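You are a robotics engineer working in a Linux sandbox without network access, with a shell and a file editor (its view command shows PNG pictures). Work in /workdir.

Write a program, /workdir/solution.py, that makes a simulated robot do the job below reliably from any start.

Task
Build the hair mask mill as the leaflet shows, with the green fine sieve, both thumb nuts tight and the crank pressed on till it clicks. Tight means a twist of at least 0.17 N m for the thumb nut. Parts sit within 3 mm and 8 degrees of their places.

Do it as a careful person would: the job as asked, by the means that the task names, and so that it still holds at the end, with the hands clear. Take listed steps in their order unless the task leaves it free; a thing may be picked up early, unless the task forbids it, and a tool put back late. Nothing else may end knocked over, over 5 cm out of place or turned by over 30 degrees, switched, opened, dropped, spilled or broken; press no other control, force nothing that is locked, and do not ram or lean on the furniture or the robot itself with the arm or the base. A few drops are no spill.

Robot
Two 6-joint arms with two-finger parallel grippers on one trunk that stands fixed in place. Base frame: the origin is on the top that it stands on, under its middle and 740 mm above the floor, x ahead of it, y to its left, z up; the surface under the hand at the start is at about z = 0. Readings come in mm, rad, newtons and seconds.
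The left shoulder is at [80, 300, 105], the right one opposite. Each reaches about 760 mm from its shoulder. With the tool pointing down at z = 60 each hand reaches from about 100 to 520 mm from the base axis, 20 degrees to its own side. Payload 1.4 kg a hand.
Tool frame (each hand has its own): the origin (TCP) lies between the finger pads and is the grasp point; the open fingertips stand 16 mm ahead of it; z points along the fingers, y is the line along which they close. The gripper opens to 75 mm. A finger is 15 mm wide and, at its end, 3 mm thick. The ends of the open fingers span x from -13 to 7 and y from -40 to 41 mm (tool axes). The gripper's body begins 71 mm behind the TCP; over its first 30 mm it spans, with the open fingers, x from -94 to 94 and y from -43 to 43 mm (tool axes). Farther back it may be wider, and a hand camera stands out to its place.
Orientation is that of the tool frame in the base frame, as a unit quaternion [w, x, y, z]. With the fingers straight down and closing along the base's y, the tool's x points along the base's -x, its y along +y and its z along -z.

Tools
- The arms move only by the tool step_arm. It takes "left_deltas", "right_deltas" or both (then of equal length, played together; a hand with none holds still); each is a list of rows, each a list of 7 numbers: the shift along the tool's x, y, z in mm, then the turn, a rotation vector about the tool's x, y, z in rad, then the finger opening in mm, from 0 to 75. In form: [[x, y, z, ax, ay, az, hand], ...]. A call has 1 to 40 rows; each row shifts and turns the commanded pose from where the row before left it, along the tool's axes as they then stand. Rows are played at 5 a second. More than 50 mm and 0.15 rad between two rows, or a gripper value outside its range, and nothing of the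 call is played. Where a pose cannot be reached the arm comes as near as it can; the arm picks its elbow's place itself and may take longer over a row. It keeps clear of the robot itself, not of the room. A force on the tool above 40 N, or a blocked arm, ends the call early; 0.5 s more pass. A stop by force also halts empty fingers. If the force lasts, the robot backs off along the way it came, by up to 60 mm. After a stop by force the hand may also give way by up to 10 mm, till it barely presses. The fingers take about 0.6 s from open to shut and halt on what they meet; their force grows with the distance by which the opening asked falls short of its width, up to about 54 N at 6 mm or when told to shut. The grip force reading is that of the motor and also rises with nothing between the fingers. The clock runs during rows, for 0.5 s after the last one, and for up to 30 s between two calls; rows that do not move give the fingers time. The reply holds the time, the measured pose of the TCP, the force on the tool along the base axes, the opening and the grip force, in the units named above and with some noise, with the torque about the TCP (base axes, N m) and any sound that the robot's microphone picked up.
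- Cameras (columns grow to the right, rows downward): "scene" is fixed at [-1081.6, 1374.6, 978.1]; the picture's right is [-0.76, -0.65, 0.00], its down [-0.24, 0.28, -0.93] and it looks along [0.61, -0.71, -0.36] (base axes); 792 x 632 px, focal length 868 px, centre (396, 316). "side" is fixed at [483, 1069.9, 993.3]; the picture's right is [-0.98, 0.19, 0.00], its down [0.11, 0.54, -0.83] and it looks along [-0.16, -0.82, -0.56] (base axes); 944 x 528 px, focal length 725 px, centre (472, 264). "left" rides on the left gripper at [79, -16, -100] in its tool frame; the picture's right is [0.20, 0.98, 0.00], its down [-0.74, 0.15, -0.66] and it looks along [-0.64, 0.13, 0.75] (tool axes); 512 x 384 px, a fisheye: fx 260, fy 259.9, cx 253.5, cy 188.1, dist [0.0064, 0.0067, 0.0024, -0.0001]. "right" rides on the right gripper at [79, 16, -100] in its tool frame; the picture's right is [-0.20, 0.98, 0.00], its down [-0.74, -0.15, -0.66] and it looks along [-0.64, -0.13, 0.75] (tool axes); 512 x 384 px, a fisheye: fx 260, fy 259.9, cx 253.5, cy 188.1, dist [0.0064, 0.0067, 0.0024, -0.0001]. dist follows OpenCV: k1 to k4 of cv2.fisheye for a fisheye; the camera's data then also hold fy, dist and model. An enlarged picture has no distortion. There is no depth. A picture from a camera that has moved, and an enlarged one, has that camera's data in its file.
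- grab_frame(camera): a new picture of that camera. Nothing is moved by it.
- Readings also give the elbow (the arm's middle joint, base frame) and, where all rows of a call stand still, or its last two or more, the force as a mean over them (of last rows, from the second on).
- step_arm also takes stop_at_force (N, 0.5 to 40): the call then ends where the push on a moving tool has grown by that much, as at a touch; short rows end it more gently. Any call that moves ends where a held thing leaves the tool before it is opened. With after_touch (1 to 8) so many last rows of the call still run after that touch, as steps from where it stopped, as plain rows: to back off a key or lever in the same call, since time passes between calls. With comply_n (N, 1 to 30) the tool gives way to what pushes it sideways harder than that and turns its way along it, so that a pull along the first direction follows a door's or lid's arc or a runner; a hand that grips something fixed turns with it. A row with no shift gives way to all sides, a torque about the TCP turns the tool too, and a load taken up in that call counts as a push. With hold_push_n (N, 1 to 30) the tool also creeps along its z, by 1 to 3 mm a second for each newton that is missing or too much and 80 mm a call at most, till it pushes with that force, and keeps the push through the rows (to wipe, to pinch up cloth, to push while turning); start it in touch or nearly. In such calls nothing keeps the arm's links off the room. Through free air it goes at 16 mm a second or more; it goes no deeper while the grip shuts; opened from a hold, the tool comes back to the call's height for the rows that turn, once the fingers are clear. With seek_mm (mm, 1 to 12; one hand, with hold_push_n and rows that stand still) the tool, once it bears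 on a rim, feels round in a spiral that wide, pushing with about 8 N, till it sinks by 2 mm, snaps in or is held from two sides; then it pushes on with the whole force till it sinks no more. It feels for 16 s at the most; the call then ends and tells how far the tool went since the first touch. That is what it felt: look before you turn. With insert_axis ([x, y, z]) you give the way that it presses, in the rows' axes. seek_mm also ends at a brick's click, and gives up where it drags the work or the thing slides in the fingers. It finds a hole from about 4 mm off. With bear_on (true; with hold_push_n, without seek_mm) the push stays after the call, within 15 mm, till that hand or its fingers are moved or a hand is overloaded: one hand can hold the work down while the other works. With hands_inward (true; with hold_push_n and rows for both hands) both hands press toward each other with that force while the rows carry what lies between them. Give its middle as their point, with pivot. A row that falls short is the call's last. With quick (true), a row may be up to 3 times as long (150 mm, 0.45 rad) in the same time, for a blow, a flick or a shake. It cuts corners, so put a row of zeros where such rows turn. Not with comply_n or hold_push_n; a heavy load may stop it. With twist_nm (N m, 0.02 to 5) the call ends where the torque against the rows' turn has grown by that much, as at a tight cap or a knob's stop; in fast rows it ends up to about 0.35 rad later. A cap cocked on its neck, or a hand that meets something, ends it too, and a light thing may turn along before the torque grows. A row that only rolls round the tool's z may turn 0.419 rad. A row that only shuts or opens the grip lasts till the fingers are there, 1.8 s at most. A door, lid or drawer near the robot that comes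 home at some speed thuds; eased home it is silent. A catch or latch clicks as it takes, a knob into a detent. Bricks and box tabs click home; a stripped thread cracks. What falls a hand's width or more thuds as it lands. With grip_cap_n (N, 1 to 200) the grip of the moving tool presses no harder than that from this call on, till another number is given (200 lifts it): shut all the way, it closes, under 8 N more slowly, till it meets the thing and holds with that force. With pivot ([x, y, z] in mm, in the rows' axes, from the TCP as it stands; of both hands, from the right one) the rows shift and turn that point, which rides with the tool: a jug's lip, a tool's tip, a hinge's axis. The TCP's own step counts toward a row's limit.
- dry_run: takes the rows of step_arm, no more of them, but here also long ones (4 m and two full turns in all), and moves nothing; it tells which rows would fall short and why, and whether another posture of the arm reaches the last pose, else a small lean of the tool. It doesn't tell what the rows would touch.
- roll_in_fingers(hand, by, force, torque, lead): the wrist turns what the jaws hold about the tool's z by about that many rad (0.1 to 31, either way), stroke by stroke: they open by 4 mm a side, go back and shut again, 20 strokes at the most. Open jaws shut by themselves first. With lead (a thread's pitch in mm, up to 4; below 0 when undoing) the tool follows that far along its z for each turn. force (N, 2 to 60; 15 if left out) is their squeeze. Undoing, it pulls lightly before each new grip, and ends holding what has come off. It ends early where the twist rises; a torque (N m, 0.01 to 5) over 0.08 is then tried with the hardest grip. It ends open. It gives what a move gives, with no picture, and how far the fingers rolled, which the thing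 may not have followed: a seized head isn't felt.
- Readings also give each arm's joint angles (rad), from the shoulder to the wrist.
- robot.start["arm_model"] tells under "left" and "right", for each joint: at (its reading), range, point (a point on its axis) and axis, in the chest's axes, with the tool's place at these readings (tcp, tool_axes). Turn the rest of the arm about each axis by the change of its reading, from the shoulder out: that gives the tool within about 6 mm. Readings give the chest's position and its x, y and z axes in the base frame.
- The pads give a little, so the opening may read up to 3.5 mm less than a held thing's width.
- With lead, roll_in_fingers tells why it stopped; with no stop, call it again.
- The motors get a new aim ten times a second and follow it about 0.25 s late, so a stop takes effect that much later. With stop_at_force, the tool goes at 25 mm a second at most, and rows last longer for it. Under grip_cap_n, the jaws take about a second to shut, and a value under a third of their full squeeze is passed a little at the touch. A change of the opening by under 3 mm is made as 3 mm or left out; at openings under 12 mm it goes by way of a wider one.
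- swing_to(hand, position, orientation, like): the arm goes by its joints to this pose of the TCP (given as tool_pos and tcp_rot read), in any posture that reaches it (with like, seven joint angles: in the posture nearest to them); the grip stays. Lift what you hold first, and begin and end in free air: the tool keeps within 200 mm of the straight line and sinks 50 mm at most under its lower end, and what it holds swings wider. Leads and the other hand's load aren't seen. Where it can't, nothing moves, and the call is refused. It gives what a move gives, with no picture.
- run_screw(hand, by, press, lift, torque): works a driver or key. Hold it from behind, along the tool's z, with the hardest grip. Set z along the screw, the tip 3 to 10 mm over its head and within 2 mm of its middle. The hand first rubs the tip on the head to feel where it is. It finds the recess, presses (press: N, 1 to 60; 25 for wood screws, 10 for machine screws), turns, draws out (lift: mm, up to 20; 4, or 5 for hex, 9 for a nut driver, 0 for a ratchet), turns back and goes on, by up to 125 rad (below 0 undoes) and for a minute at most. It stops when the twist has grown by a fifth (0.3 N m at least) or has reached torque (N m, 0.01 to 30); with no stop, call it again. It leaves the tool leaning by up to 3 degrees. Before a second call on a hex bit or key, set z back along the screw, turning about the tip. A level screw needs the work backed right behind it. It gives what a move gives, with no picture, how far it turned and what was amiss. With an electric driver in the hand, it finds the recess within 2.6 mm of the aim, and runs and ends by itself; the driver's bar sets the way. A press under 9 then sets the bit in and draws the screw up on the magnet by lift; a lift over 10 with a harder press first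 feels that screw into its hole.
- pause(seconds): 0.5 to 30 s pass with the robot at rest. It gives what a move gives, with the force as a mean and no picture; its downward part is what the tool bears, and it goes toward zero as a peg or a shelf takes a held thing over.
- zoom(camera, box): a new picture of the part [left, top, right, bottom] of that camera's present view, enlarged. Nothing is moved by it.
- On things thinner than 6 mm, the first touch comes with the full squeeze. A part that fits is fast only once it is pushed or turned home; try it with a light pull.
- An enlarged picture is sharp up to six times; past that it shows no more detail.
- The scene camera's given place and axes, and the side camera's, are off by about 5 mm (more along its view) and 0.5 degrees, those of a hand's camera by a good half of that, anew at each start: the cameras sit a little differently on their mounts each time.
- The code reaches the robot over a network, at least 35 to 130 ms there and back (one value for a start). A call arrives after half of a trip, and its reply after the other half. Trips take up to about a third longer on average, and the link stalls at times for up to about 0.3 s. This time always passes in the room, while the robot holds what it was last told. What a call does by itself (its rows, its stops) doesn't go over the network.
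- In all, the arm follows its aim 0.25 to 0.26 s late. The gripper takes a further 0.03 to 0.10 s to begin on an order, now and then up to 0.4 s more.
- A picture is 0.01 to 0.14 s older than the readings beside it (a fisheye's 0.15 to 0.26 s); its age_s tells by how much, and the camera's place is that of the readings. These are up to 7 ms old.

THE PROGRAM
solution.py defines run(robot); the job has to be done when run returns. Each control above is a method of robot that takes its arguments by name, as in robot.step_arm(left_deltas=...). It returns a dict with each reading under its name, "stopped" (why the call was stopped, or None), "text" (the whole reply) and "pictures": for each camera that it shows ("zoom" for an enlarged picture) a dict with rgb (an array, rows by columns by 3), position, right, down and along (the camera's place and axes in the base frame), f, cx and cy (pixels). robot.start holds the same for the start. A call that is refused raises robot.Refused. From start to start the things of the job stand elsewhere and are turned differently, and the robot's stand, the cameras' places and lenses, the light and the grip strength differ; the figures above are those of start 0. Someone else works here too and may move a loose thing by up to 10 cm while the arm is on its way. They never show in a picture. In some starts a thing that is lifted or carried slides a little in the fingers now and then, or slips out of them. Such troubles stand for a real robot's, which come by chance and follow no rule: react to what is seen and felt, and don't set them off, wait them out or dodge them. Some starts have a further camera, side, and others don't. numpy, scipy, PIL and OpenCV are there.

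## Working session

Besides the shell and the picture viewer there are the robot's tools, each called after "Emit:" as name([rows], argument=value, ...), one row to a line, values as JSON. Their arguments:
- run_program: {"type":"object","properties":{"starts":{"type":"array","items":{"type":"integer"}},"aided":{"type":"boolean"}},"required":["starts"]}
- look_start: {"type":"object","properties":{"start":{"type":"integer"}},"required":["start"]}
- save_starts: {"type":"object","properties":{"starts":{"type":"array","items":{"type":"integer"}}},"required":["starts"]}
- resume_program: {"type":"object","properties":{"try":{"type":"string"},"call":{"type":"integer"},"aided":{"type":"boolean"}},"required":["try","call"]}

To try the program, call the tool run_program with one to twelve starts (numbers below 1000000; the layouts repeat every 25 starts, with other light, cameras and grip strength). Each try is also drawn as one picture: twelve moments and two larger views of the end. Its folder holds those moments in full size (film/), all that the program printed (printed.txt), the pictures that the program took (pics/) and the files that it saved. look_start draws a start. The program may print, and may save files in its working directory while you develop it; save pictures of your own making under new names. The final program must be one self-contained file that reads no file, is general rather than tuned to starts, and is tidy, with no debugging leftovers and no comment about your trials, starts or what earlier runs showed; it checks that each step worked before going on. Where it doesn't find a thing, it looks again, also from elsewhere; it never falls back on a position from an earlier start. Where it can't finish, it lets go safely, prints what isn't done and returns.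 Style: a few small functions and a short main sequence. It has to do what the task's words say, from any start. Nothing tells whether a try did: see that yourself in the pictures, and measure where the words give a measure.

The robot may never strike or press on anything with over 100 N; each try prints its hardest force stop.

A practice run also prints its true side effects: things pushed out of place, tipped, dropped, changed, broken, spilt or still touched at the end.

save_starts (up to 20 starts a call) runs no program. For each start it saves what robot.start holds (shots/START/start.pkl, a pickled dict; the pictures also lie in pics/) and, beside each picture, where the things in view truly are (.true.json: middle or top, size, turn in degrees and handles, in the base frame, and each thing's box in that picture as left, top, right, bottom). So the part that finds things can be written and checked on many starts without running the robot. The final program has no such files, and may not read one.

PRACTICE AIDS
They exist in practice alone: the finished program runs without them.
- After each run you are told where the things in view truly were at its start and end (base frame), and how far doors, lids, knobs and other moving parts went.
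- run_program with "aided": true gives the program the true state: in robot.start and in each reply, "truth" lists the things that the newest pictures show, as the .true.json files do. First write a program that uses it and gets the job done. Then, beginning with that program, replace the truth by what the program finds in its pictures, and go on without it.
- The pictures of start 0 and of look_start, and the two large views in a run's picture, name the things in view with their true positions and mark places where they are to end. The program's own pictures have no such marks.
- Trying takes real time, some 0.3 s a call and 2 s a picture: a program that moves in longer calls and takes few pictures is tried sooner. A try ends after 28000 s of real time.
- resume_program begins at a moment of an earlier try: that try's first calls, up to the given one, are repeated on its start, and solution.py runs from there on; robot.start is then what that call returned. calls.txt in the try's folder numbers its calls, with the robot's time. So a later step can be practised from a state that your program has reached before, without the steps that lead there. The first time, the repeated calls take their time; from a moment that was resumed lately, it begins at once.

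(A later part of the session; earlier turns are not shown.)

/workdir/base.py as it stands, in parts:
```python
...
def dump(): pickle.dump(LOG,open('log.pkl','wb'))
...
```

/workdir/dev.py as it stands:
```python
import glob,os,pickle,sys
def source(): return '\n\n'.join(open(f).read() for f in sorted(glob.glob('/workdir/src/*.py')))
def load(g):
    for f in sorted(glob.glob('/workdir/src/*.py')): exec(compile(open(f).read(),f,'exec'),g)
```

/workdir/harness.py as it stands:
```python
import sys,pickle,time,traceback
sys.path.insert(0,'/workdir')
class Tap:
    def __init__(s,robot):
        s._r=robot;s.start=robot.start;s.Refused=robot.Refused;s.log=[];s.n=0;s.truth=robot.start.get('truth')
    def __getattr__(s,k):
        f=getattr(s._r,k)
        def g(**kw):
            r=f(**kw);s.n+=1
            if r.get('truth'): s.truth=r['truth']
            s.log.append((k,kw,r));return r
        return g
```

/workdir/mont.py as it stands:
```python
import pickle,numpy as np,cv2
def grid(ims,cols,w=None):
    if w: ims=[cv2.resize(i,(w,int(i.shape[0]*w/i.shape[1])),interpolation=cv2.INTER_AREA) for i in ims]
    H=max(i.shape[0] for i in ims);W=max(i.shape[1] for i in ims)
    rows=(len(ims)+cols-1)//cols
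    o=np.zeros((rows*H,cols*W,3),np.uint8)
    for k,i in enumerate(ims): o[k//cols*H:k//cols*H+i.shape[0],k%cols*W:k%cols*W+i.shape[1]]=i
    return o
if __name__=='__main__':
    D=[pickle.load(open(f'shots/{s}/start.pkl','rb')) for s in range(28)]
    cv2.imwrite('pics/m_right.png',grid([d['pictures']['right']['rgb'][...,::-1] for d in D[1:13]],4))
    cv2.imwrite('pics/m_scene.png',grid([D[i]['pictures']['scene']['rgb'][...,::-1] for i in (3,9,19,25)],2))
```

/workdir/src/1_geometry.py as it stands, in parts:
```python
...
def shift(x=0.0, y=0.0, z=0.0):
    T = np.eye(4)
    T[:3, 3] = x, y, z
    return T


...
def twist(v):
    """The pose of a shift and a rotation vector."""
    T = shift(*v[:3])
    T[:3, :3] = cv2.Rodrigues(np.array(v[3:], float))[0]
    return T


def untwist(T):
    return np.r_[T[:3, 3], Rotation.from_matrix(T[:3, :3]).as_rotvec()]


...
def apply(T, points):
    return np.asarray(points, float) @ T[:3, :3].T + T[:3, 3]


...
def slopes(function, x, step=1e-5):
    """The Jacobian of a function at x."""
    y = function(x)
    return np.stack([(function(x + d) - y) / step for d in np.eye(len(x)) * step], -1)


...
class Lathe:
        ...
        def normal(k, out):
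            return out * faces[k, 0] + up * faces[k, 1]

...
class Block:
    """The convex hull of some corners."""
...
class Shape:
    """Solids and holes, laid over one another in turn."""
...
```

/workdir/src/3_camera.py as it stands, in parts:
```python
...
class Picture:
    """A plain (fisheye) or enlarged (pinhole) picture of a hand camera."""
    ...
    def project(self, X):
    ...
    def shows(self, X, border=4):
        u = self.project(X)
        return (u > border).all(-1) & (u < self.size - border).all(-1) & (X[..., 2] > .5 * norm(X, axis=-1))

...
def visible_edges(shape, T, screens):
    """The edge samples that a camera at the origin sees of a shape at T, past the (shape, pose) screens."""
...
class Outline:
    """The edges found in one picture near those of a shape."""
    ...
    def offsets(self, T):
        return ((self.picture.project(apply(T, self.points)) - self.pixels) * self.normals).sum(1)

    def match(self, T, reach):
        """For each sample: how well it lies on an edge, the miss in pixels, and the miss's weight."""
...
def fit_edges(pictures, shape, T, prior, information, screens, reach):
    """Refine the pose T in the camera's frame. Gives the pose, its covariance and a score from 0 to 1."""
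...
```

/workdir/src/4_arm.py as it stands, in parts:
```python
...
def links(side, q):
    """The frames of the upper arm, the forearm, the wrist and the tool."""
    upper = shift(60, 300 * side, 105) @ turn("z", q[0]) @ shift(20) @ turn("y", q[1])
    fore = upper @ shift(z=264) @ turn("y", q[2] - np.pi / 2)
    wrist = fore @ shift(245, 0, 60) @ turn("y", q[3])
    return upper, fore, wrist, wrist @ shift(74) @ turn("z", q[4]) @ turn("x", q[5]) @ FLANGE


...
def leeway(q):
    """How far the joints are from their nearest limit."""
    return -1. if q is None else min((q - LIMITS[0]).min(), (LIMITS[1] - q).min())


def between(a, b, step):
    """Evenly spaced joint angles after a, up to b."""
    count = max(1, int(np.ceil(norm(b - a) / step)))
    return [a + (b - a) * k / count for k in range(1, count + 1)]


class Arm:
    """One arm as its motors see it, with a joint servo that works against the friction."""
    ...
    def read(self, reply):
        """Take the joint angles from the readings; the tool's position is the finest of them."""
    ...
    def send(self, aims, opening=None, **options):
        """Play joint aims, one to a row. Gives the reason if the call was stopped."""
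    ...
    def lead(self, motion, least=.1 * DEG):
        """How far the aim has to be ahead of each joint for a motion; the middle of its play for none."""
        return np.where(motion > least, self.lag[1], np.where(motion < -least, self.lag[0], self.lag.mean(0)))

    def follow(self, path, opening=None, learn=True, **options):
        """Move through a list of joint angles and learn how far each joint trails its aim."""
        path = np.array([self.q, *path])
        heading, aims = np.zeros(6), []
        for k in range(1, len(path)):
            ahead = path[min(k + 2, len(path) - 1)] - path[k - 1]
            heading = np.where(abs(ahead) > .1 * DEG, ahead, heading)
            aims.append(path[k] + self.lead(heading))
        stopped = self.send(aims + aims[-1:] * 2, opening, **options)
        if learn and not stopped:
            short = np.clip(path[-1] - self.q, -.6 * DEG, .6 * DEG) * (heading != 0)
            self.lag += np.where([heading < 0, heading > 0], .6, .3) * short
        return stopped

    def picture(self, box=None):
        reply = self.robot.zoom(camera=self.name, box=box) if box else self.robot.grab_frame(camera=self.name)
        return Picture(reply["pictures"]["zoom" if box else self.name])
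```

View /workdir/pics/a.png

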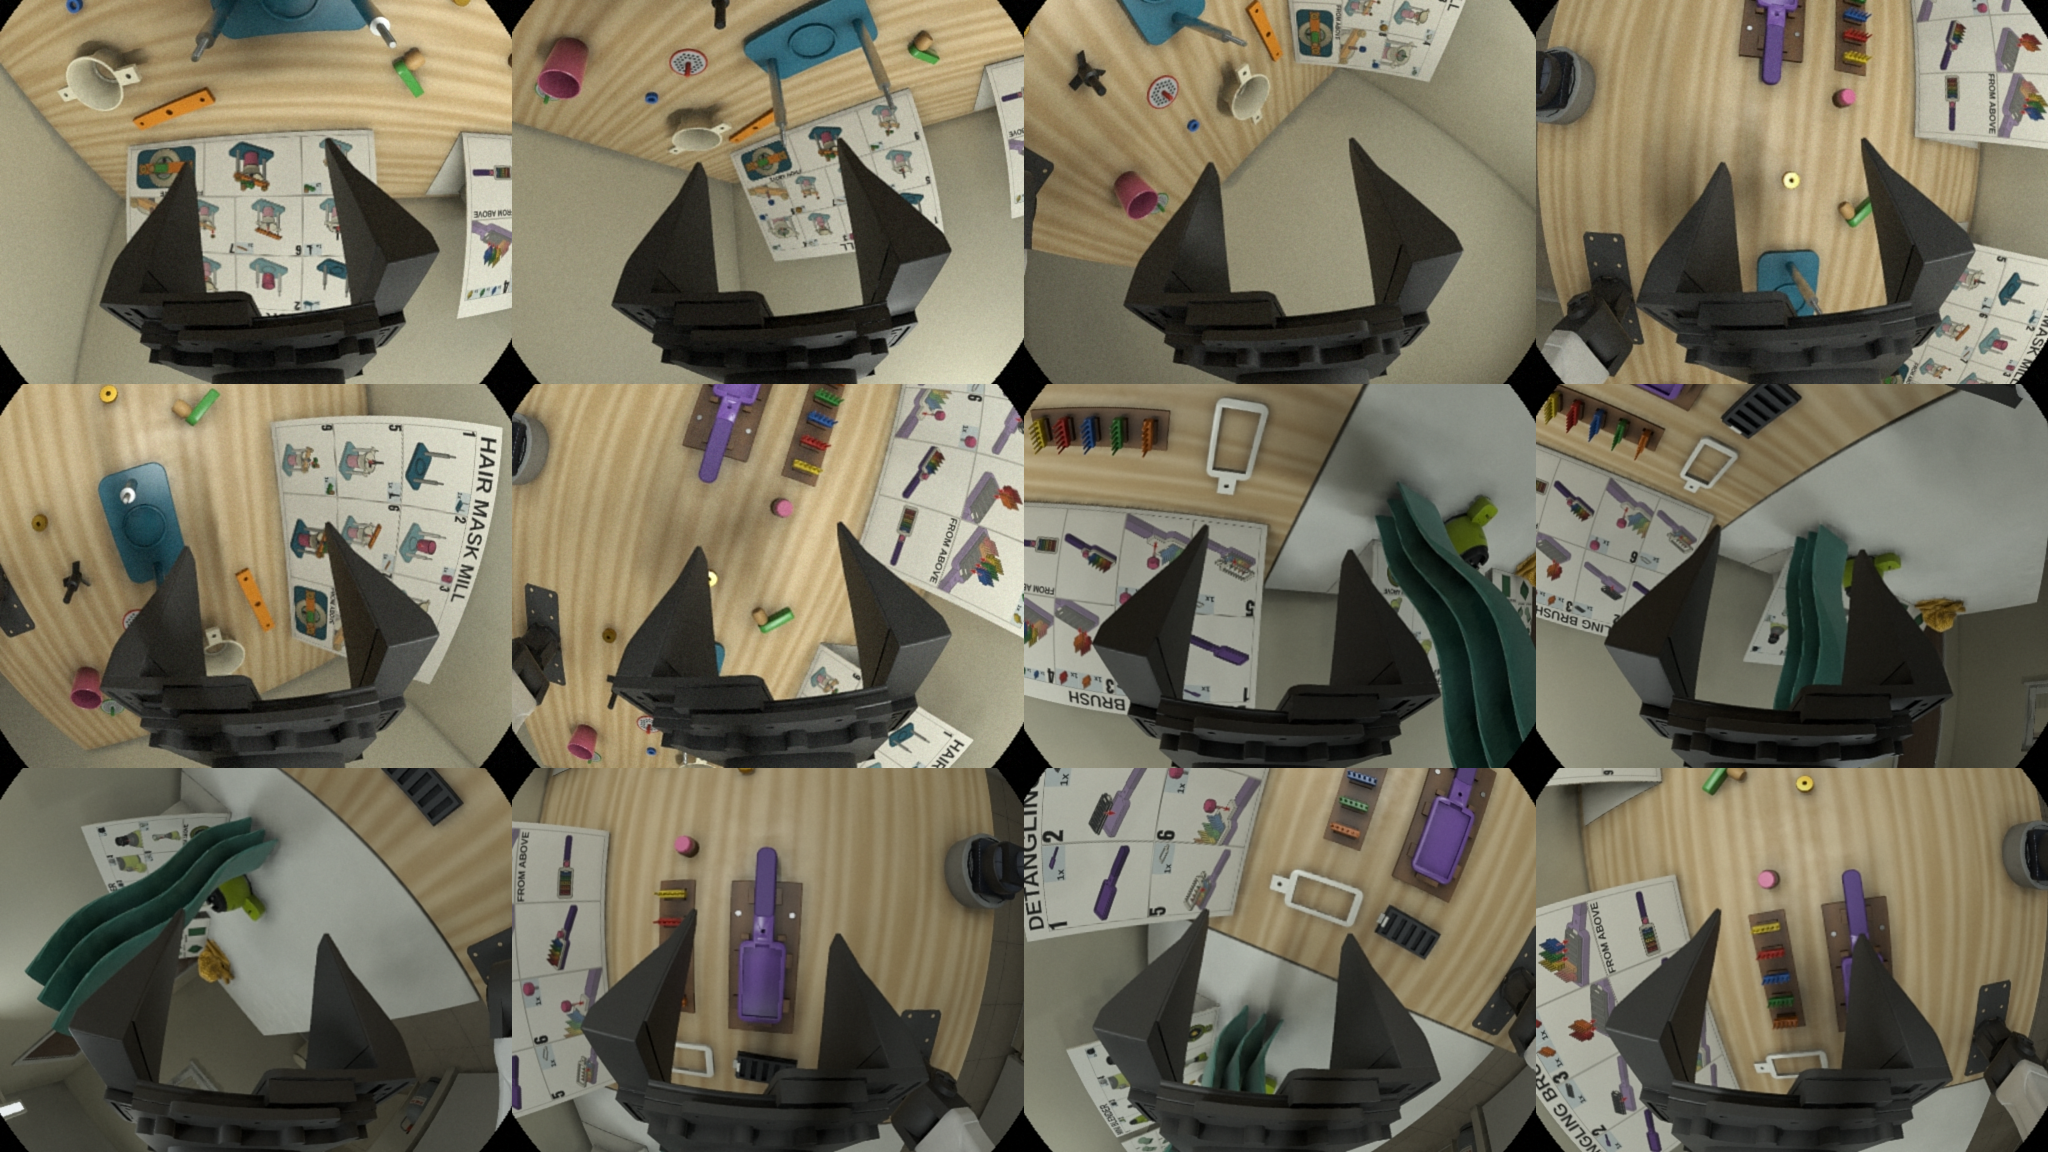

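```bash
cd /workdir && cat > svy.py <<'E'
import dev,pickle;dev.load(globals())
np.set_printoptions(precision=2,suppress=True,linewidth=200)
d=pickle.load(open('shots/0/start.pkl','rb'));pic=Picture(d['pictures']['right'])
C=shift(78.8,16.4,-99.9)@twist([0,0,0,-.5147,-.6328,1.6895])
L=pickle.load(open('runs/006_start1/log.pkl','rb'));M=cv2.morphologyEx((L[17]['pic']['rgb'].max(2)<75).astype(np.uint8),cv2.MORPH_OPEN,np.ones((3,3)))
n,lab=cv2.connectedComponents(M);M=(lab==lab[330,256])|(lab==lab[2,2])|(lab==lab[2,-2])|(lab==lab[-2,2])|(lab==lab[-2,-2])
M=cv2.dilate(M.astype(np.uint8),np.ones((19,19),np.uint8))>0;M[300:,130:400]=True
G=np.array([(x,y,10) for x in range(20,590,25) for y in range(-670,120,25) if np.hypot(x-60,y+300)>85 and np.hypot(x,y)>75 and np.hypot(x-60,y+300)<560]);NG=len(G)
ST=np.array([(x,y,10) for x in (231,281,331) for y in range(-300,301,50)]);CO=np.array([(a,b,0) for a in (-50,50) for b in (-85,-40,0,40,85)])
G=np.r_[G,(ST[:,None]+CO).reshape(-1,3)]
def spheres(q):
    u,f,w,t=links(-1,q)
    S=[(apply(u,[0,0,z]),40) for z in (0,70,130,200,264)]+[(apply(f,p),38) for p in ([60,0,60],[120,0,60],[180,0,60],[245,0,60])]+[(apply(w,[74,0,z]),35) for z in (0,70)]
    H=[(apply(t,p),r) for p,r in (((0,0,16),8),((-100,40,-65),5),((-100,-40,-65),5),((10,50,-75),5),((10,-50,-75),5),((94,16,-112),20),((-44,0,-130),30))]
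    return S,H
def quality(q):
    if leeway(q)<.08: return None
    S,H=spheres(q)
    for p,r in S[3:]+H:
        if p[2]-r<185 or p[1]-r<-390 or p[1]+r>170 or p[0]+r>420+.3*(p[2]-180) or np.hypot(p[0],p[1])<r+70: return None
    cam=links(-1,q)[3]@C;X=apply(inv(cam),G);u=np.clip(pic.project(X),0,pic.size-1).astype(int)
    ok=pic.shows(X,14)&~M[u[:,1],u[:,0]];c=cam[:3,3];v=G-c;D=norm(v,axis=1);v=v/D[:,None]
    for p,r in S+[(np.array([60,-300,50.]),50),(np.array([0,0,40.]),50)]:
        t=np.clip(v@(p-c),0,D);ok&=norm(c+v*t[:,None]-p,axis=1)>r+8
    res=D/260/np.sqrt(-v[:,2])
    return np.r_[(ok*np.clip((2.9-res)/1.4,0,1))[:NG],(ok*np.clip((3.3-res)/1.6,0,1))[NG:].reshape(len(ST),-1).min(1)]
WT=np.r_[np.ones(NG)/NG,np.ones(len(ST))/len(ST)*.5]
def score(rest,V):
    s=np.sort(rest,0);a=np.maximum(s[-1],V);b=np.maximum(np.minimum(s[-1],V),s[-2]);c=np.maximum(np.minimum(s[-2],V),s[-3])
    return (np.sqrt(a)+.5*np.sqrt(b)+.15*np.sqrt(c))@WT
if __name__=='__main__':
  rng=np.random.default_rng(0);Q=[];V=[]
  while len(Q)<8000:
    q=rng.uniform([-.4,-1,.6,.3,-.7,-2],[1.6,.6,2.4,1.45,.7,2]);v=quality(q)
    if v is not None: Q.append(q);V.append(v)
  Q=np.array(Q);V=np.array(V)
  for n in (6,7):
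    sel=list(rng.integers(len(Q),size=n))
    for it in range(5):
        for k in range(n): sel[k]=score(V[sel[:k]+sel[k+1:]],V).argmax()
    q=Q[sel].copy();v=V[sel].copy()
    for it in range(12000):
        k=it%n;q2=np.round(q[k]+rng.normal(0,.08,6),2);v2=quality(q2);rest=np.delete(v,k,0)
        if v2 is not None and score(rest,v2)>score(rest,v[k]): q[k]=q2;v[k]=v2
    q0=np.array([0,.09,1.3,1.4,0,0]);o=list(min(itertools.permutations(range(n)),key=lambda o:sum(norm(a-b) for a,b in zip([q0]+[q[i] for i in o],[q[i] for i in o]))));q=q[o];v=v[o]
    print(n,score(v[1:],v[0]),'stand',(v[:,NG:]>0).sum(0).reshape(3,-1));print(q.round(2).tolist())
    for a,b in zip([q0,*q],q):
        E=[(p[2]-r,p[1]-r,-(p[0]+r-.3*(p[2]-180))) for x in between(a,b,.05) for p,r in (lambda S,H:S[3:]+H)(*spheres(x))];print(np.min(E,0).round(),(links(-1,b)[3]@C)[:3,[3,2]].T.ravel())
    for x in range(570,0,-50): print(''.join((lambda m:str(int((v[:,:NG][:,m]>0).sum())) if m.any() else ' ')((G[:NG,0]==x)&(G[:NG,1]==y)) for y in range(105,-671,-25)))
E
time python3 svy.py
```

```text
6 2.036223250553103 stand [[2 2 2 3 2 2 2 2 2 2 2 2 2]
 [2 3 3 3 3 2 3 3 2 2 2 2 2]
 [2 3 2 2 3 3 3 3 3 2 2 2 2]]
[[0.84, 0.33, 0.81, 1.36, 0.48, 1.5], [0.67, 0.43, 1.11, 1.01, 0.77, 1.41], [0.39, -0.12, 1.46, 1.42, 0.55, 1.05], [0.02, 0.08, 1.51, 1.41, 0.56, 1.11], [-0.18, -0.68, 1.94, 0.97, 0.15, 1.38], [0.37, -0.37, 2.05, 1.43, -0.8, -1.78]]
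[ 209. -345. -413.] [192.19  57.73 455.45   0.51   0.23  -0.83]
[ 233. -276. -413.] [281.76  48.09 381.11   0.38   0.37  -0.84]
[ 238. -344. -410.] [ 190.9  -102.96  398.52    0.56    0.08   -0.82]
[ 207. -342. -414.] [ 314.54 -160.24  350.53    0.31   -0.13   -0.94]
[ 210. -386. -408.] [ 241.38 -198.62  362.43    0.55   -0.65   -0.52]
[ 173. -420. -305.] [ 280.89 -357.72  352.74    0.06   -0.07   -1.  ]
       2222223332222222221      
    3322222223222222222222111   
 2233322222232222222222222211100
11222323332122234422222222221110
33344444444555444443333333222110
33334444445554444444323333322221
33333444444544444444343333332221
33333444433333344434444444433211
22333433333332222244433333333221
22232233322222     2333333332221
2211  2222221       113333322211
11      110000      111112222111
7 2.0985874977680634 stand [[1 1 2 2 2 3 3 3 3 2 2 2 1]
 [2 2 2 2 3 3 3 3 2 2 2 2 2]
 [2 2 2 3 3 3 3 2 2 2 2 2 2]]
[[-0.05, -0.24, 1.72, 1.37, 0.66, 0.82], [0.82, 0.1, 1.07, 1.3, 0.45, 1.46], [0.71, -0.02, 1.78, 0.41, 0.46, 1.89], [-0.14, -0.06, 1.73, 1.24, 0.58, 1.93], [0.42, -0.36, 1.98, 1.38, 0.56, 1.92], [0.1, -0.81, 2.09, 1.08, -0.49, 1.7], [0.32, -0.16, 1.92, 1.39, -0.81, -1.7]]
[ 206. -351. -405.] [ 211.44 -186.95  360.94    0.6    -0.01   -0.8 ]
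[ 240. -343. -343.] [162.27  15.42 457.65   0.57   0.23  -0.79]
[ 228. -330. -374.] [253.65  37.01 379.09   0.55   0.25  -0.79]
[ 201. -382. -419.] [ 401.49 -219.13  349.56   -0.13   -0.03   -0.99]
[ 190. -370. -380.] [228.35 -84.33 336.83  -0.16  -0.15  -0.98]
[ 179. -389. -293.] [ 253.71 -205.86  303.27    0.2    -0.89   -0.42]
[ 181. -402. -342.] [ 319.52 -354.65  348.43    0.07   -0.08   -0.99]
       2333322333333323333      
    2344444333333333344333332   
 2222343332233333334444433333221
22233333443333333454442222223321
25555554444433333333222222222221
34455555445443333333333333333221
34445555555443333334443333333222
34444555554433233344333333333222
34444445443333321333333333332221
33333333443222     2222222222221
3333  3333322       222222222211
22      222332      122222222111
real	0m34.246s
user	0m36.076s
sys	0m1.738s
```

```bash
cd /workdir && python3 - <<'E'
s=open('src/4_arm.py').read()
a=s.index('    def follow');b=s.index('    def picture')
s=s[:a]+'''    def follow(self, corners, opening=None, speed=.13, learn=True, **options):
        """Move through a list of joint angles, ease off at the end, and learn how far each joint trails."""
        corners = np.array([self.q, *corners])
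        marks = np.r_[0, np.cumsum(norm(np.diff(corners, axis=0), axis=1))]
        left = [0.]
        while left[-1] < marks[-1]:
            left.append(left[-1] + min(speed, .012 + .6 * left[-1]))
        path = np.array([np.interp(marks[-1] - np.array(left[::-1]), marks, column) for column in corners.T]).T
        heading, aims = np.zeros(6), []
        for k in range(1, len(path)):
            ahead = path[min(k + 2, len(path) - 1)] - path[k - 1]
            heading = np.where(abs(ahead) > .1 * DEG, ahead, heading)
            aims.append(path[k] + self.lead(heading))
        stopped = self.send(aims + aims[-1:], opening, **options)
        if learn and not stopped:
            short = np.clip(path[-1] - self.q, -.5 * DEG, .5 * DEG) * (heading != 0)
            self.lag += np.where([heading < 0, heading > 0], .5, .2) * short
        return stopped

'''+s[b:]
open('src/4_arm.py','w').write(s)
E
cat > solution.py <<'E'
import sys;sys.path.insert(0,'/workdir')
import dev,pickle;dev.load(globals())
from harness import Tap
P=np.array([[-0.05, -0.24, 1.72, 1.37, 0.66, 0.82], [0.82, 0.1, 1.07, 1.3, 0.45, 1.46], [0.71, -0.02, 1.78, 0.41, 0.46, 1.89], [-0.14, -0.06, 1.73, 1.24, 0.58, 1.93], [0.42, -0.36, 1.98, 1.38, 0.56, 1.92], [0.16, -0.81, 2.09, 1.08, -0.49, 1.7], [0.38, -0.18, 1.92, 1.39, -0.81, -1.7]])
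def run(robot):
    robot=Tap(robot);out=[];E=[]
    try:
        arms=[Arm(robot,'right',-1),Arm(robot,'left',1)]
        for a in arms: a.follow([a.q-[0,.35,0,0,0,0],np.array([0,-.6,1.95,1.3,0,0])])
        for a in arms:
            m=np.array([-a.side,1,1,1,-a.side,-a.side])
            a.picture([150,110,370,260]);out.append(dict(side=a.side,q=a.q,w=a.width,data=robot.log[-1][2]['pictures']['zoom'],tag='finger',mount=a.mount))
            for k,q in enumerate(P):
                a.follow([q*m],0);E.append(np.degrees(q*m-a.q))
                a.picture();out.append(dict(side=a.side,q=a.q,w=a.width,data=robot.log[-1][2]['pictures'][a.name],truth=robot.truth,tag='survey',mount=a.mount))
            a.follow([np.array([0,-.6,1.95,1.3,0,0])])
        print(np.sqrt(np.mean(np.square(E),0)).round(2))
    finally: pickle.dump(out,open('log.pkl','wb'))
E
```

```text
(no output)
```

Emit:
run_program(starts=[3,5,9,11,12,14,21,22], aided=true)

```text
start 3: the program ran to its end; ended at 93 s after 38 calls; force stops 0; side effects: none; picture: runs/014_start3/film.png
truly, at the start (base frame, mm): catch cup middle [125.0, -530.0, 29.0], turned 61.0 degrees; mill hopper middle [376.0, -555.0, 23.0], turned 88.0 degrees; fine sieve middle [120.0, -634.0, 13.0], turned -141.0 degrees; mill paddle middle [205.0, -341.0, 36.0], turned -87.0 degrees; bridge bar middle [471.0, -493.0, 5.0], turned 103.0 degrees; spacer ring middle [272.0, -549.0, 5.0], turned 75.0 degrees; thumb nut middle [326.0, -120.0, 7.0], turned -152.0 degrees; thumb nut middle [191.0, -248.0, 7.0], turned -158.0 degrees; crank middle [431.0, -156.0, 10.0], turned -138.0 degrees; brush frame middle [423.0, 303.0, 4.0], turned 2.0 degrees; mill stand middle [331.0, -302.0, 70.0], turned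 -90.0 degrees; brush cushion middle [283.0, 303.0, 6.0], turned -5.0 degrees; green comb row middle [411.0, 169.0, 21.0], turned -90.0 degrees; blue comb row middle [411.0, 133.0, 21.0], turned -90.0 degrees; red comb row middle [411.0, 97.0, 21.0], turned -90.0 degrees; brush back middle [291.0, 112.0, 16.0], turned -90.0 degrees
truly, at the end (base frame, mm): catch cup middle [125.0, -530.0, 29.0], turned 61.0 degrees; mill hopper middle [376.0, -555.0, 23.0], turned 88.0 degrees; fine sieve middle [120.0, -634.0, 13.0], turned -141.0 degrees; mill paddle middle [205.0, -341.0, 36.0], turned -87.0 degrees; bridge bar middle [471.0, -493.0, 5.0], turned 103.0 degrees; spacer ring middle [272.0, -549.0, 5.0], turned 75.0 degrees; thumb nut middle [326.0, -120.0, 7.0], turned -152.0 degrees; thumb nut middle [191.0, -248.0, 7.0], turned -158.0 degrees; crank middle [431.0, -156.0, 10.0], turned -138.0 degrees; brush cushion middle [283.0, 303.0, 6.0], turned -5.0 degrees; mill stand middle [331.0, -302.0, 70.0], turned -90.0 degrees; coarse sieve middle [266.0, -452.0, 13.0], turned -90.0 degrees; brush back middle [291.0, 112.0, 16.0], turned -90.0 degrees; brush frame middle [423.0, 303.0, 4.0], turned 2.0 degrees; green comb row middle [411.0, 169.0, 21.0], turned -90.0 degrees; blue comb row middle [411.0, 133.0, 21.0], turned -90.0 degrees
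[0.22 0.5  0.35 0.25 0.43 0.49]

start 5: the program ran to its end; ended at 95 s after 38 calls; force stops 0; side effects: none; picture: runs/014_start5/film.png
truly, at the start (base frame, mm): catch cup middle [347.0, -347.0, 29.0], turned -127.0 degrees; mill hopper middle [28.0, -126.0, 23.0], turned -171.0 degrees; fine sieve middle [280.0, -197.0, 13.0], turned -53.0 degrees; mill paddle middle [155.0, -262.0, 36.0], turned -177.0 degrees; bridge bar middle [432.0, 11.0, 5.0], turned -101.0 degrees; spacer ring middle [360.0, -277.0, 5.0], turned 167.0 degrees; thumb nut middle [276.0, 233.0, 7.0], turned 24.0 degrees; crank middle [432.0, 287.0, 10.0], turned -54.0 degrees; thumb screw middle [346.0, 348.0, 16.0], turned -90.0 degrees; yellow comb row middle [361.0, 411.0, 21.0], turned -90.0 degrees; red comb row middle [361.0, 447.0, 21.0], turned -90.0 degrees; blue comb row middle [361.0, 483.0, 21.0], turned -90.0 degrees; green comb row middle [361.0, 519.0, 21.0], turned -90.0 degrees; brush back middle [241.0, 462.0, 16.0], turned -90.0 degrees; leaflet middle [583.0, -72.0, 133.0], turned -90.0 degrees; leaflet middle [583.0, 518.0, 133.0], turned -90.0 degrees
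truly, at the end (base frame, mm): catch cup middle [347.0, -347.0, 29.0], turned -127.0 degrees; mill hopper middle [28.0, -126.0, 23.0], turned -171.0 degrees; fine sieve middle [280.0, -197.0, 13.0], turned -53.0 degrees; mill paddle middle [155.0, -262.0, 36.0], turned -177.0 degrees; bridge bar middle [432.0, 11.0, 5.0], turned -101.0 degrees; spacer ring middle [360.0, -277.0, 5.0], turned 167.0 degrees; thumb nut middle [276.0, 233.0, 7.0], turned 24.0 degrees; crank middle [432.0, 287.0, 10.0], turned -54.0 degrees; thumb screw middle [346.0, 348.0, 16.0], turned -90.0 degrees; yellow comb row middle [361.0, 411.0, 21.0], turned -90.0 degrees; brush back middle [241.0, 462.0, 16.0], turned -90.0 degrees; red comb row middle [361.0, 447.0, 21.0], turned -90.0 degrees; coarse sieve middle [216.0, -102.0, 13.0], turned -90.0 degrees; blue comb row middle [361.0, 483.0, 21.0], turned -90.0 degrees; mill stand middle [281.0, 48.0, 70.0], turned -90.0 degrees; green comb row middle [361.0, 519.0, 21.0], turned -90.0 degrees
[0.17 0.54 0.23 0.19 0.29 0.47]

start 9: the program ran to its end; ended at 94 s after 38 calls; force stops 0; side effects: none; picture: runs/014_start9/film.png
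truly, at the start (base frame, mm): catch cup middle [119.0, 0.0, 29.0], turned 74.0 degrees; mill hopper middle [251.0, -305.0, 23.0], turned -11.0 degrees; fine sieve middle [228.0, 107.0, 13.0], turned -73.0 degrees; mill paddle middle [409.0, -427.0, 36.0], turned 124.0 degrees; bridge bar middle [364.0, -27.0, 5.0], turned -101.0 degrees; spacer ring middle [312.0, -172.0, 5.0], turned -144.0 degrees; thumb nut middle [67.0, -142.0, 7.0], turned -130.0 degrees; thumb nut middle [193.0, 180.0, 7.0], turned -153.0 degrees; crank middle [304.0, 162.0, 10.0], turned 98.0 degrees; yellow comb row middle [311.0, 311.0, 21.0], turned -90.0 degrees; red comb row middle [311.0, 347.0, 21.0], turned -90.0 degrees; thumb screw middle [296.0, 248.0, 16.0], turned -90.0 degrees; blue comb row middle [311.0, 383.0, 21.0], turned -90.0 degrees; green comb row middle [311.0, 419.0, 21.0], turned -90.0 degrees; leaflet middle [534.0, 418.0, 133.0], turned -90.0 degrees; leaflet middle [505.0, -139.0, 133.0], turned -90.0 degrees
truly, at the end (base frame, mm): catch cup middle [119.0, 0.0, 29.0], turned 74.0 degrees; mill hopper middle [251.0, -305.0, 23.0], turned -11.0 degrees; fine sieve middle [228.0, 107.0, 13.0], turned -73.0 degrees; mill paddle middle [409.0, -427.0, 36.0], turned 124.0 degrees; bridge bar middle [364.0, -27.0, 5.0], turned -101.0 degrees; spacer ring middle [312.0, -172.0, 5.0], turned -144.0 degrees; thumb nut middle [67.0, -142.0, 7.0], turned -130.0 degrees; thumb nut middle [193.0, 180.0, 7.0], turned -153.0 degrees; crank middle [304.0, 162.0, 10.0], turned 98.0 degrees; thumb screw middle [296.0, 248.0, 16.0], turned -90.0 degrees; yellow comb row middle [311.0, 311.0, 21.0], turned -90.0 degrees; brush back middle [191.0, 362.0, 16.0], turned -90.0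 degrees; red comb row middle [311.0, 347.0, 21.0], turned -90.0 degrees; blue comb row middle [311.0, 383.0, 21.0], turned -90.0 degrees; green comb row middle [311.0, 419.0, 21.0], turned -90.0 degrees; coarse sieve middle [166.0, -202.0, 13.0], turned -90.0 degrees
[0.2  0.4  0.29 0.25 0.29 0.36]

start 11: the program ran to its end; ended at 97 s after 38 calls; force stops 0; side effects: none; picture: runs/014_start11/film.png
truly, at the start (base frame, mm): catch cup middle [425.0, -405.0, 29.0], turned -35.0 degrees; mill hopper middle [205.0, -86.0, 23.0], turned 88.0 degrees; fine sieve middle [302.0, 90.0, 13.0], turned 179.0 degrees; mill paddle middle [199.0, -392.0, 36.0], turned -10.0 degrees; bridge bar middle [435.0, -44.0, 5.0], turned 98.0 degrees; spacer ring middle [410.0, -277.0, 5.0], turned 99.0 degrees; thumb nut middle [355.0, -266.0, 7.0], turned 165.0 degrees; thumb nut middle [390.0, 123.0, 7.0], turned 164.0 degrees; crank middle [545.0, 79.0, 10.0], turned -119.0 degrees; red comb row middle [411.0, 297.0, 21.0], turned -90.0 degrees; yellow comb row middle [411.0, 261.0, 21.0], turned -90.0 degrees; blue comb row middle [411.0, 333.0, 21.0], turned -90.0 degrees; green comb row middle [411.0, 369.0, 21.0], turned -90.0 degrees; thumb screw middle [396.0, 198.0, 16.0], turned -90.0 degrees; brush back middle [291.0, 312.0, 16.0], turned -90.0 degrees; coarse sieve middle [266.0, -252.0, 13.0], turned -90.0 degrees
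truly, at the end (base frame, mm): catch cup middle [425.0, -405.0, 29.0], turned -35.0 degrees; mill hopper middle [205.0, -86.0, 23.0], turned 88.0 degrees; fine sieve middle [302.0, 90.0, 13.0], turned 179.0 degrees; mill paddle middle [199.0, -392.0, 36.0], turned -10.0 degrees; bridge bar middle [435.0, -44.0, 5.0], turned 98.0 degrees; spacer ring middle [410.0, -277.0, 5.0], turned 99.0 degrees; thumb nut middle [355.0, -266.0, 7.0], turned 165.0 degrees; thumb nut middle [390.0, 123.0, 7.0], turned 164.0 degrees; crank middle [545.0, 79.0, 10.0], turned -119.0 degrees; brush back middle [291.0, 312.0, 16.0], turned -90.0 degrees; coarse sieve middle [266.0, -252.0, 13.0], turned -90.0 degrees; red comb row middle [411.0, 297.0, 21.0], turned -90.0 degrees; blue comb row middle [411.0, 333.0, 21.0], turned -90.0 degrees; yellow comb row middle [411.0, 261.0, 21.0], turned -90.0 degrees; thumb screw middle [396.0, 198.0, 16.0], turned -90.0 degrees; green comb row middle [411.0, 369.0, 21.0], turned -90.0 degrees
[0.15 0.55 0.3  0.28 0.34 0.27]

start 12: the program ran to its end; ended at 94 s after 38 calls; force stops 0; side effects: none; picture: runs/014_start12/film.png
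truly, at the start (base frame, mm): catch cup middle [236.0, -353.0, 29.0], turned 83.0 degrees; mill hopper middle [344.0, -197.0, 23.0], turned -17.0 degrees; fine sieve middle [126.0, -75.0, 13.0], turned -5.0 degrees; mill paddle middle [105.0, -172.0, 36.0], turned -171.0 degrees; bridge bar middle [225.0, 230.0, 5.0], turned 143.0 degrees; spacer ring middle [303.0, -343.0, 5.0], turned -136.0 degrees; thumb nut middle [428.0, 56.0, 7.0], turned -124.0 degrees; thumb nut middle [121.0, 35.0, 7.0], turned -78.0 degrees; crank middle [358.0, 232.0, 10.0], turned 168.0 degrees; thumb screw middle [346.0, 348.0, 16.0], turned -90.0 degrees; yellow comb row middle [361.0, 411.0, 21.0], turned -90.0 degrees; red comb row middle [361.0, 447.0, 21.0], turned -90.0 degrees; blue comb row middle [361.0, 483.0, 21.0], turned -90.0 degrees; leaflet middle [566.0, -119.0, 133.0], turned -91.0 degrees; green comb row middle [361.0, 519.0, 21.0], turned -90.0 degrees; brush back middle [241.0, 462.0, 16.0], turned -90.0 degrees
truly, at the end (base frame, mm): catch cup middle [236.0, -353.0, 29.0], turned 83.0 degrees; mill hopper middle [344.0, -197.0, 23.0], turned -17.0 degrees; fine sieve middle [126.0, -75.0, 13.0], turned -5.0 degrees; mill paddle middle [105.0, -172.0, 36.0], turned -171.0 degrees; bridge bar middle [225.0, 230.0, 5.0], turned 143.0 degrees; spacer ring middle [303.0, -343.0, 5.0], turned -136.0 degrees; thumb nut middle [428.0, 56.0, 7.0], turned -124.0 degrees; thumb nut middle [121.0, 35.0, 7.0], turned -78.0 degrees; crank middle [358.0, 232.0, 10.0], turned 168.0 degrees; thumb screw middle [346.0, 348.0, 16.0], turned -90.0 degrees; yellow comb row middle [361.0, 411.0, 21.0], turned -90.0 degrees; brush back middle [241.0, 462.0, 16.0], turned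 -90.0 degrees; red comb row middle [361.0, 447.0, 21.0], turned -90.0 degrees; coarse sieve middle [216.0, -102.0, 13.0], turned -90.0 degrees; blue comb row middle [361.0, 483.0, 21.0], turned -90.0 degrees; mill stand middle [281.0, 48.0, 70.0], turned -90.0 degrees
[0.25 0.47 0.27 0.25 0.33 0.41]

start 14: the program ran to its end; ended at 93 s after 38 calls; force stops 0; side effects: none; picture: runs/014_start14/film.png
truly, at the start (base frame, mm): catch cup middle [216.0, -153.0, 29.0], turned 93.0 degrees; mill hopper middle [367.0, -453.0, 23.0], turned 11.0 degrees; fine sieve middle [456.0, -284.0, 13.0], turned 86.0 degrees; mill paddle middle [65.0, -418.0, 36.0], turned 119.0 degrees; bridge bar middle [145.0, 9.0, 5.0], turned -23.0 degrees; spacer ring middle [388.0, -551.0, 5.0], turned -28.0 degrees; thumb nut middle [529.0, -5.0, 7.0], turned 134.0 degrees; thumb nut middle [448.0, 30.0, 7.0], turned -102.0 degrees; crank middle [459.0, -69.0, 10.0], turned 109.0 degrees; green comb row middle [411.0, 269.0, 21.0], turned -90.0 degrees; blue comb row middle [411.0, 233.0, 21.0], turned -90.0 degrees; red comb row middle [411.0, 197.0, 21.0], turned -90.0 degrees; mill stand middle [331.0, -202.0, 70.0], turned -90.0 degrees; brush frame middle [423.0, 403.0, 4.0], turned 2.0 degrees; brush back middle [291.0, 212.0, 16.0], turned -90.0 degrees; yellow comb row middle [411.0, 161.0, 21.0], turned -90.0 degrees
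truly, at the end (base frame, mm): catch cup middle [216.0, -153.0, 29.0], turned 93.0 degrees; mill hopper middle [367.0, -453.0, 23.0], turned 11.0 degrees; fine sieve middle [456.0, -284.0, 13.0], turned 86.0 degrees; mill paddle middle [65.0, -418.0, 36.0], turned 119.0 degrees; bridge bar middle [145.0, 9.0, 5.0], turned -23.0 degrees; spacer ring middle [388.0, -551.0, 5.0], turned -28.0 degrees; thumb nut middle [529.0, -5.0, 7.0], turned 134.0 degrees; thumb nut middle [448.0, 30.0, 7.0], turned -102.0 degrees; crank middle [459.0, -69.0, 10.0], turned 109.0 degrees; coarse sieve middle [266.0, -352.0, 13.0], turned -90.0 degrees; brush back middle [291.0, 212.0, 16.0], turned -90.0 degrees; brush cushion middle [283.0, 403.0, 6.0], turned -5.0 degrees; mill stand middle [331.0, -202.0, 70.0], turned -90.0 degrees; green comb row middle [411.0, 269.0, 21.0], turned -90.0 degrees; blue comb row middle [411.0, 233.0, 21.0], turned -90.0 degrees; red comb row middle [411.0, 197.0, 21.0], turned -90.0 degrees
[0.11 0.45 0.28 0.3  0.3  0.46]

start 21: the program ran to its end; ended at 98 s after 38 calls; force stops 0; side effects: none; picture: runs/014_start21/film.png
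truly, at the start (base frame, mm): catch cup middle [173.0, -539.0, 29.0], turned 103.0 degrees; mill hopper middle [351.0, -458.0, 23.0], turned -9.0 degrees; fine sieve middle [403.0, -610.0, 13.0], turned -122.0 degrees; mill paddle middle [296.0, -623.0, 36.0], turned -9.0 degrees; bridge bar middle [425.0, -238.0, 5.0], turned 92.0 degrees; spacer ring middle [473.0, -494.0, 5.0], turned -126.0 degrees; thumb nut middle [275.0, -48.0, 7.0], turned 178.0 degrees; thumb nut middle [541.0, -118.0, 7.0], turned 37.0 degrees; crank middle [217.0, -139.0, 10.0], turned -105.0 degrees; green comb row middle [411.0, 269.0, 21.0], turned -90.0 degrees; blue comb row middle [411.0, 233.0, 21.0], turned -90.0 degrees; red comb row middle [411.0, 197.0, 21.0], turned -90.0 degrees; brush frame middle [423.0, 403.0, 4.0], turned 2.0 degrees; brush back middle [291.0, 212.0, 16.0], turned -90.0 degrees; yellow comb row middle [411.0, 161.0, 21.0], turned -90.0 degrees; brush cushion middle [283.0, 403.0, 6.0], turned -5.0 degrees
truly, at the end (base frame, mm): catch cup middle [173.0, -539.0, 29.0], turned 103.0 degrees; mill hopper middle [351.0, -458.0, 23.0], turned -9.0 degrees; fine sieve middle [403.0, -610.0, 13.0], turned -122.0 degrees; mill paddle middle [296.0, -623.0, 36.0], turned -9.0 degrees; bridge bar middle [425.0, -238.0, 5.0], turned 92.0 degrees; spacer ring middle [473.0, -494.0, 5.0], turned -126.0 degrees; thumb nut middle [275.0, -48.0, 7.0], turned 178.0 degrees; thumb nut middle [541.0, -118.0, 7.0], turned 37.0 degrees; crank middle [217.0, -139.0, 10.0], turned -105.0 degrees; coarse sieve middle [266.0, -352.0, 13.0], turned -90.0 degrees; brush back middle [291.0, 212.0, 16.0], turned -90.0 degrees; brush cushion middle [283.0, 403.0, 6.0],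 turned -5.0 degrees; mill stand middle [331.0, -202.0, 70.0], turned -90.0 degrees; green comb row middle [411.0, 269.0, 21.0], turned -90.0 degrees; blue comb row middle [411.0, 233.0, 21.0], turned -90.0 degrees; red comb row middle [411.0, 197.0, 21.0], turned -90.0 degrees
[0.17 0.41 0.23 0.31 0.35 0.6 ]

start 22: the program ran to its end; ended at 93 s after 38 calls; force stops 0; side effects: none; picture: runs/014_start22/film.png
truly, at the start (base frame, mm): catch cup middle [215.0, -436.0, 29.0], turned 176.0 degrees; mill hopper middle [291.0, -298.0, 23.0], turned -15.0 degrees; fine sieve middle [55.0, -477.0, 13.0], turned 107.0 degrees; mill paddle middle [80.0, -174.0, 36.0], turned 162.0 degrees; bridge bar middle [338.0, 66.0, 5.0], turned 147.0 degrees; spacer ring middle [382.0, -408.0, 5.0], turned -160.0 degrees; thumb nut middle [327.0, -61.0, 7.0], turned 177.0 degrees; thumb nut middle [216.0, 41.0, 7.0], turned -21.0 degrees; crank middle [105.0, 43.0, 10.0], turned 103.0 degrees; red comb row middle [311.0, 297.0, 21.0], turned -90.0 degrees; yellow comb row middle [311.0, 261.0, 21.0], turned -90.0 degrees; blue comb row middle [311.0, 333.0, 21.0], turned -90.0 degrees; leaflet middle [533.0, -222.0, 133.0], turned -90.0 degrees; leaflet middle [533.0, 368.0, 133.0], turned -90.0 degrees; green comb row middle [311.0, 369.0, 21.0], turned -90.0 degrees; thumb screw middle [296.0, 198.0, 16.0], turned -90.0 degrees
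truly, at the end (base frame, mm): catch cup middle [215.0, -436.0, 29.0], turned 176.0 degrees; mill hopper middle [291.0, -298.0, 23.0], turned -15.0 degrees; fine sieve middle [55.0, -477.0, 13.0], turned 107.0 degrees; mill paddle middle [80.0, -174.0, 36.0], turned 162.0 degrees; bridge bar middle [338.0, 66.0, 5.0], turned 147.0 degrees; spacer ring middle [382.0, -408.0, 5.0], turned -160.0 degrees; thumb nut middle [327.0, -61.0, 7.0], turned 177.0 degrees; thumb nut middle [216.0, 41.0, 7.0], turned -21.0 degrees; crank middle [105.0, 43.0, 10.0], turned 103.0 degrees; brush back middle [191.0, 312.0, 16.0], turned -90.0 degrees; red comb row middle [311.0, 297.0, 21.0], turned -90.0 degrees; blue comb row middle [311.0, 333.0, 21.0], turned -90.0 degrees; yellow comb row middle [311.0, 261.0, 21.0], turned -90.0 degrees; coarse sieve middle [166.0, -252.0, 13.0], turned -90.0 degrees; green comb row middle [311.0, 369.0, 21.0], turned -90.0 degrees; thumb screw middle [296.0, 198.0, 16.0], turned -90.0 degrees
[0.14 0.41 0.24 0.16 0.39 0.35]
```

```bash
cd /workdir && cat > calib.py <<'E'
import dev,pickle;dev.load(globals())
from mont import grid
np.set_printoptions(precision=2,suppress=True,linewidth=200)
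def draw(pic,shape,T,screens=(),im=None,col=(0,0,255),sc=1,gamma=1):
    if im is None: im=cv2.resize((255*(pic.rgb[...,::-1]/255.)**gamma).astype(np.uint8),None,fx=sc,fy=sc)
    X=apply(T,visible_edges(shape,T,screens)[:,:3])
    for p in pic.project(X[pic.shows(X)]): cv2.circle(im,tuple(np.round(((p+.5)*sc-.5)*8).astype(int)),6,col,-1,cv2.LINE_AA,3)
    return im
def indexed(S):
    S.edges=np.c_[S.edges,np.arange(len(S.edges))];return S
def calib(make,d,free,views,sig,spans=(2,2,1.5,1,1,.6,.6,.4,.4),dsig=1.5):
    """views: dict(pics=[(Picture,arg)],T,prior,screens)"""
    W=np.diag(1/np.array(sig,float)**2);d0=dict(d)
    for span in spans:
        cache={}
        def model(arg):
            if arg not in cache:
                S=indexed(make(d,arg));D=[]
                for k in free:
                    for e in (1e-3,-1e-3):
                        P=make({**d,k:d[k]+e},arg).points
                        if len(P)==len(S.points) and abs(P-S.points).max()<.01: D.append((P-S.points)/e);break
                    else: D.append(S.points*0)
                cache[arg]=S,np.array(D)
            return cache[arg]
        O=[]
        for v in views:
            o=[]
            for pic,arg in v['pics']:
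                S,D=model(arg);E=visible_edges(S,v['T'],v.get('screens',()));E=E[pic.shows(apply(v['T'],E[:,:3]))]
                if len(E)>5: o.append((Outline(pic,E,v['T'],span),D[:,E[:,13].astype(int)]))
            O.append(o)
        nv=len(views);N=6*nv+len(free);dd=np.zeros(len(free))
        for it in range(4):
            H=np.zeros((N,N));g=np.zeros(N);sc=[]
            for i,(v,o) in enumerate(zip(views,O)):
                ix=np.r_[6*i:6*i+6,6*nv:N];m=[]
                H[6*i:6*i+6,6*i:6*i+6]+=W;g[6*i:6*i+6]-=W@untwist(inv(v['prior'])@v['T'])
                for ol,D in o:
                    P=ol.points
                    def f(x): ol.points=P+np.tensordot(x[6:],D,1);r=ol.offsets(v['T']@twist(x[:6]));ol.points=P;return r
                    J=slopes(f,np.zeros(6+len(free)));merit,miss,w=ol.match(v['T'],span*.85**it);m.append(merit)
                    H[np.ix_(ix,ix)]+=J.T@(J*w[:,None]);g[ix]+=J.T@(w*miss)
                sc.append(np.concatenate(m).mean() if m else 0)
            H[6*nv:,6*nv:]+=np.eye(len(free))/dsig**2;g[6*nv:]-=np.array([d[k]-d0[k] for k in free])/dsig**2
            x=np.linalg.solve(H,g)
            for i,(v,o) in enumerate(zip(views,O)):
                v['T']=v['T']@twist(x[6*i:6*i+6])
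                for ol,D in o: ol.points=ol.points+np.tensordot(x[6*nv:],D,1)
            for j,k in enumerate(free): d[k]+=x[6*nv+j]
    sd=np.sqrt(np.diag(np.linalg.inv(H)))[6*nv:]
    print('scores',np.array(sc));print(' '.join(f'{k}={d[k]:.2f}({s:.2f})' for k,s in zip(free,sd)));return d
E
cat > c_finger.py <<'E'
from calib import *
def make(d,w):
    g=type('d',(),d);S=[]
    for s in (1,-1):
        sec=[box(xs,[s*(w/2+u) for u in us],[z]) for xs,us,z in (((g.b0,g.f0),(0,g.t0),g.z0),((g.b1,g.f1),(g.i1,g.t1),g.z1),((g.b2,g.f2),(g.i2,g.t2),g.z2))]
        S+=[Block(sec[0]+sec[1]),Block(sec[1]+sec[2])]
    return Shape(*S)
d=dict(b0=-7,f0=7,t0=2.2,z0=16,b1=-19,f1=7,i1=.1,t1=6,z1=-3,b2=-58,f2=7,i2=1.5,t2=28,z2=-44)
views=[]
for s in (3,12,21,9):
    L=pickle.load(open(f'runs/013_start{s}/log.pkl','rb'))
    for side in (-1,1):
        F=[l for l in L if l['tag']=='finger' and l['side']==side];T=inv(F[0]['mount'])
        views.append(dict(pics=[(Picture(l['data']),round(l['w'],1)) for l in F],T=T,prior=T))
def show(ix): cv2.imwrite('pics/a.png',grid([draw(p,make(d,w),views[i]['T'],gamma=.55) for i in ix for p,w in views[i]['pics']],3))
if __name__=='__main__':
    for v in views:
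        p,w=v['pics'][0];v['T']=fit_edges([p],make(d,w),v['T'],v['prior'],np.diag(1/np.array([3,3,3,.006,.006,.006])**2),(),5)[0]
    show((0,3))
E
python3 c_finger.py
```

```text
(no output)
```

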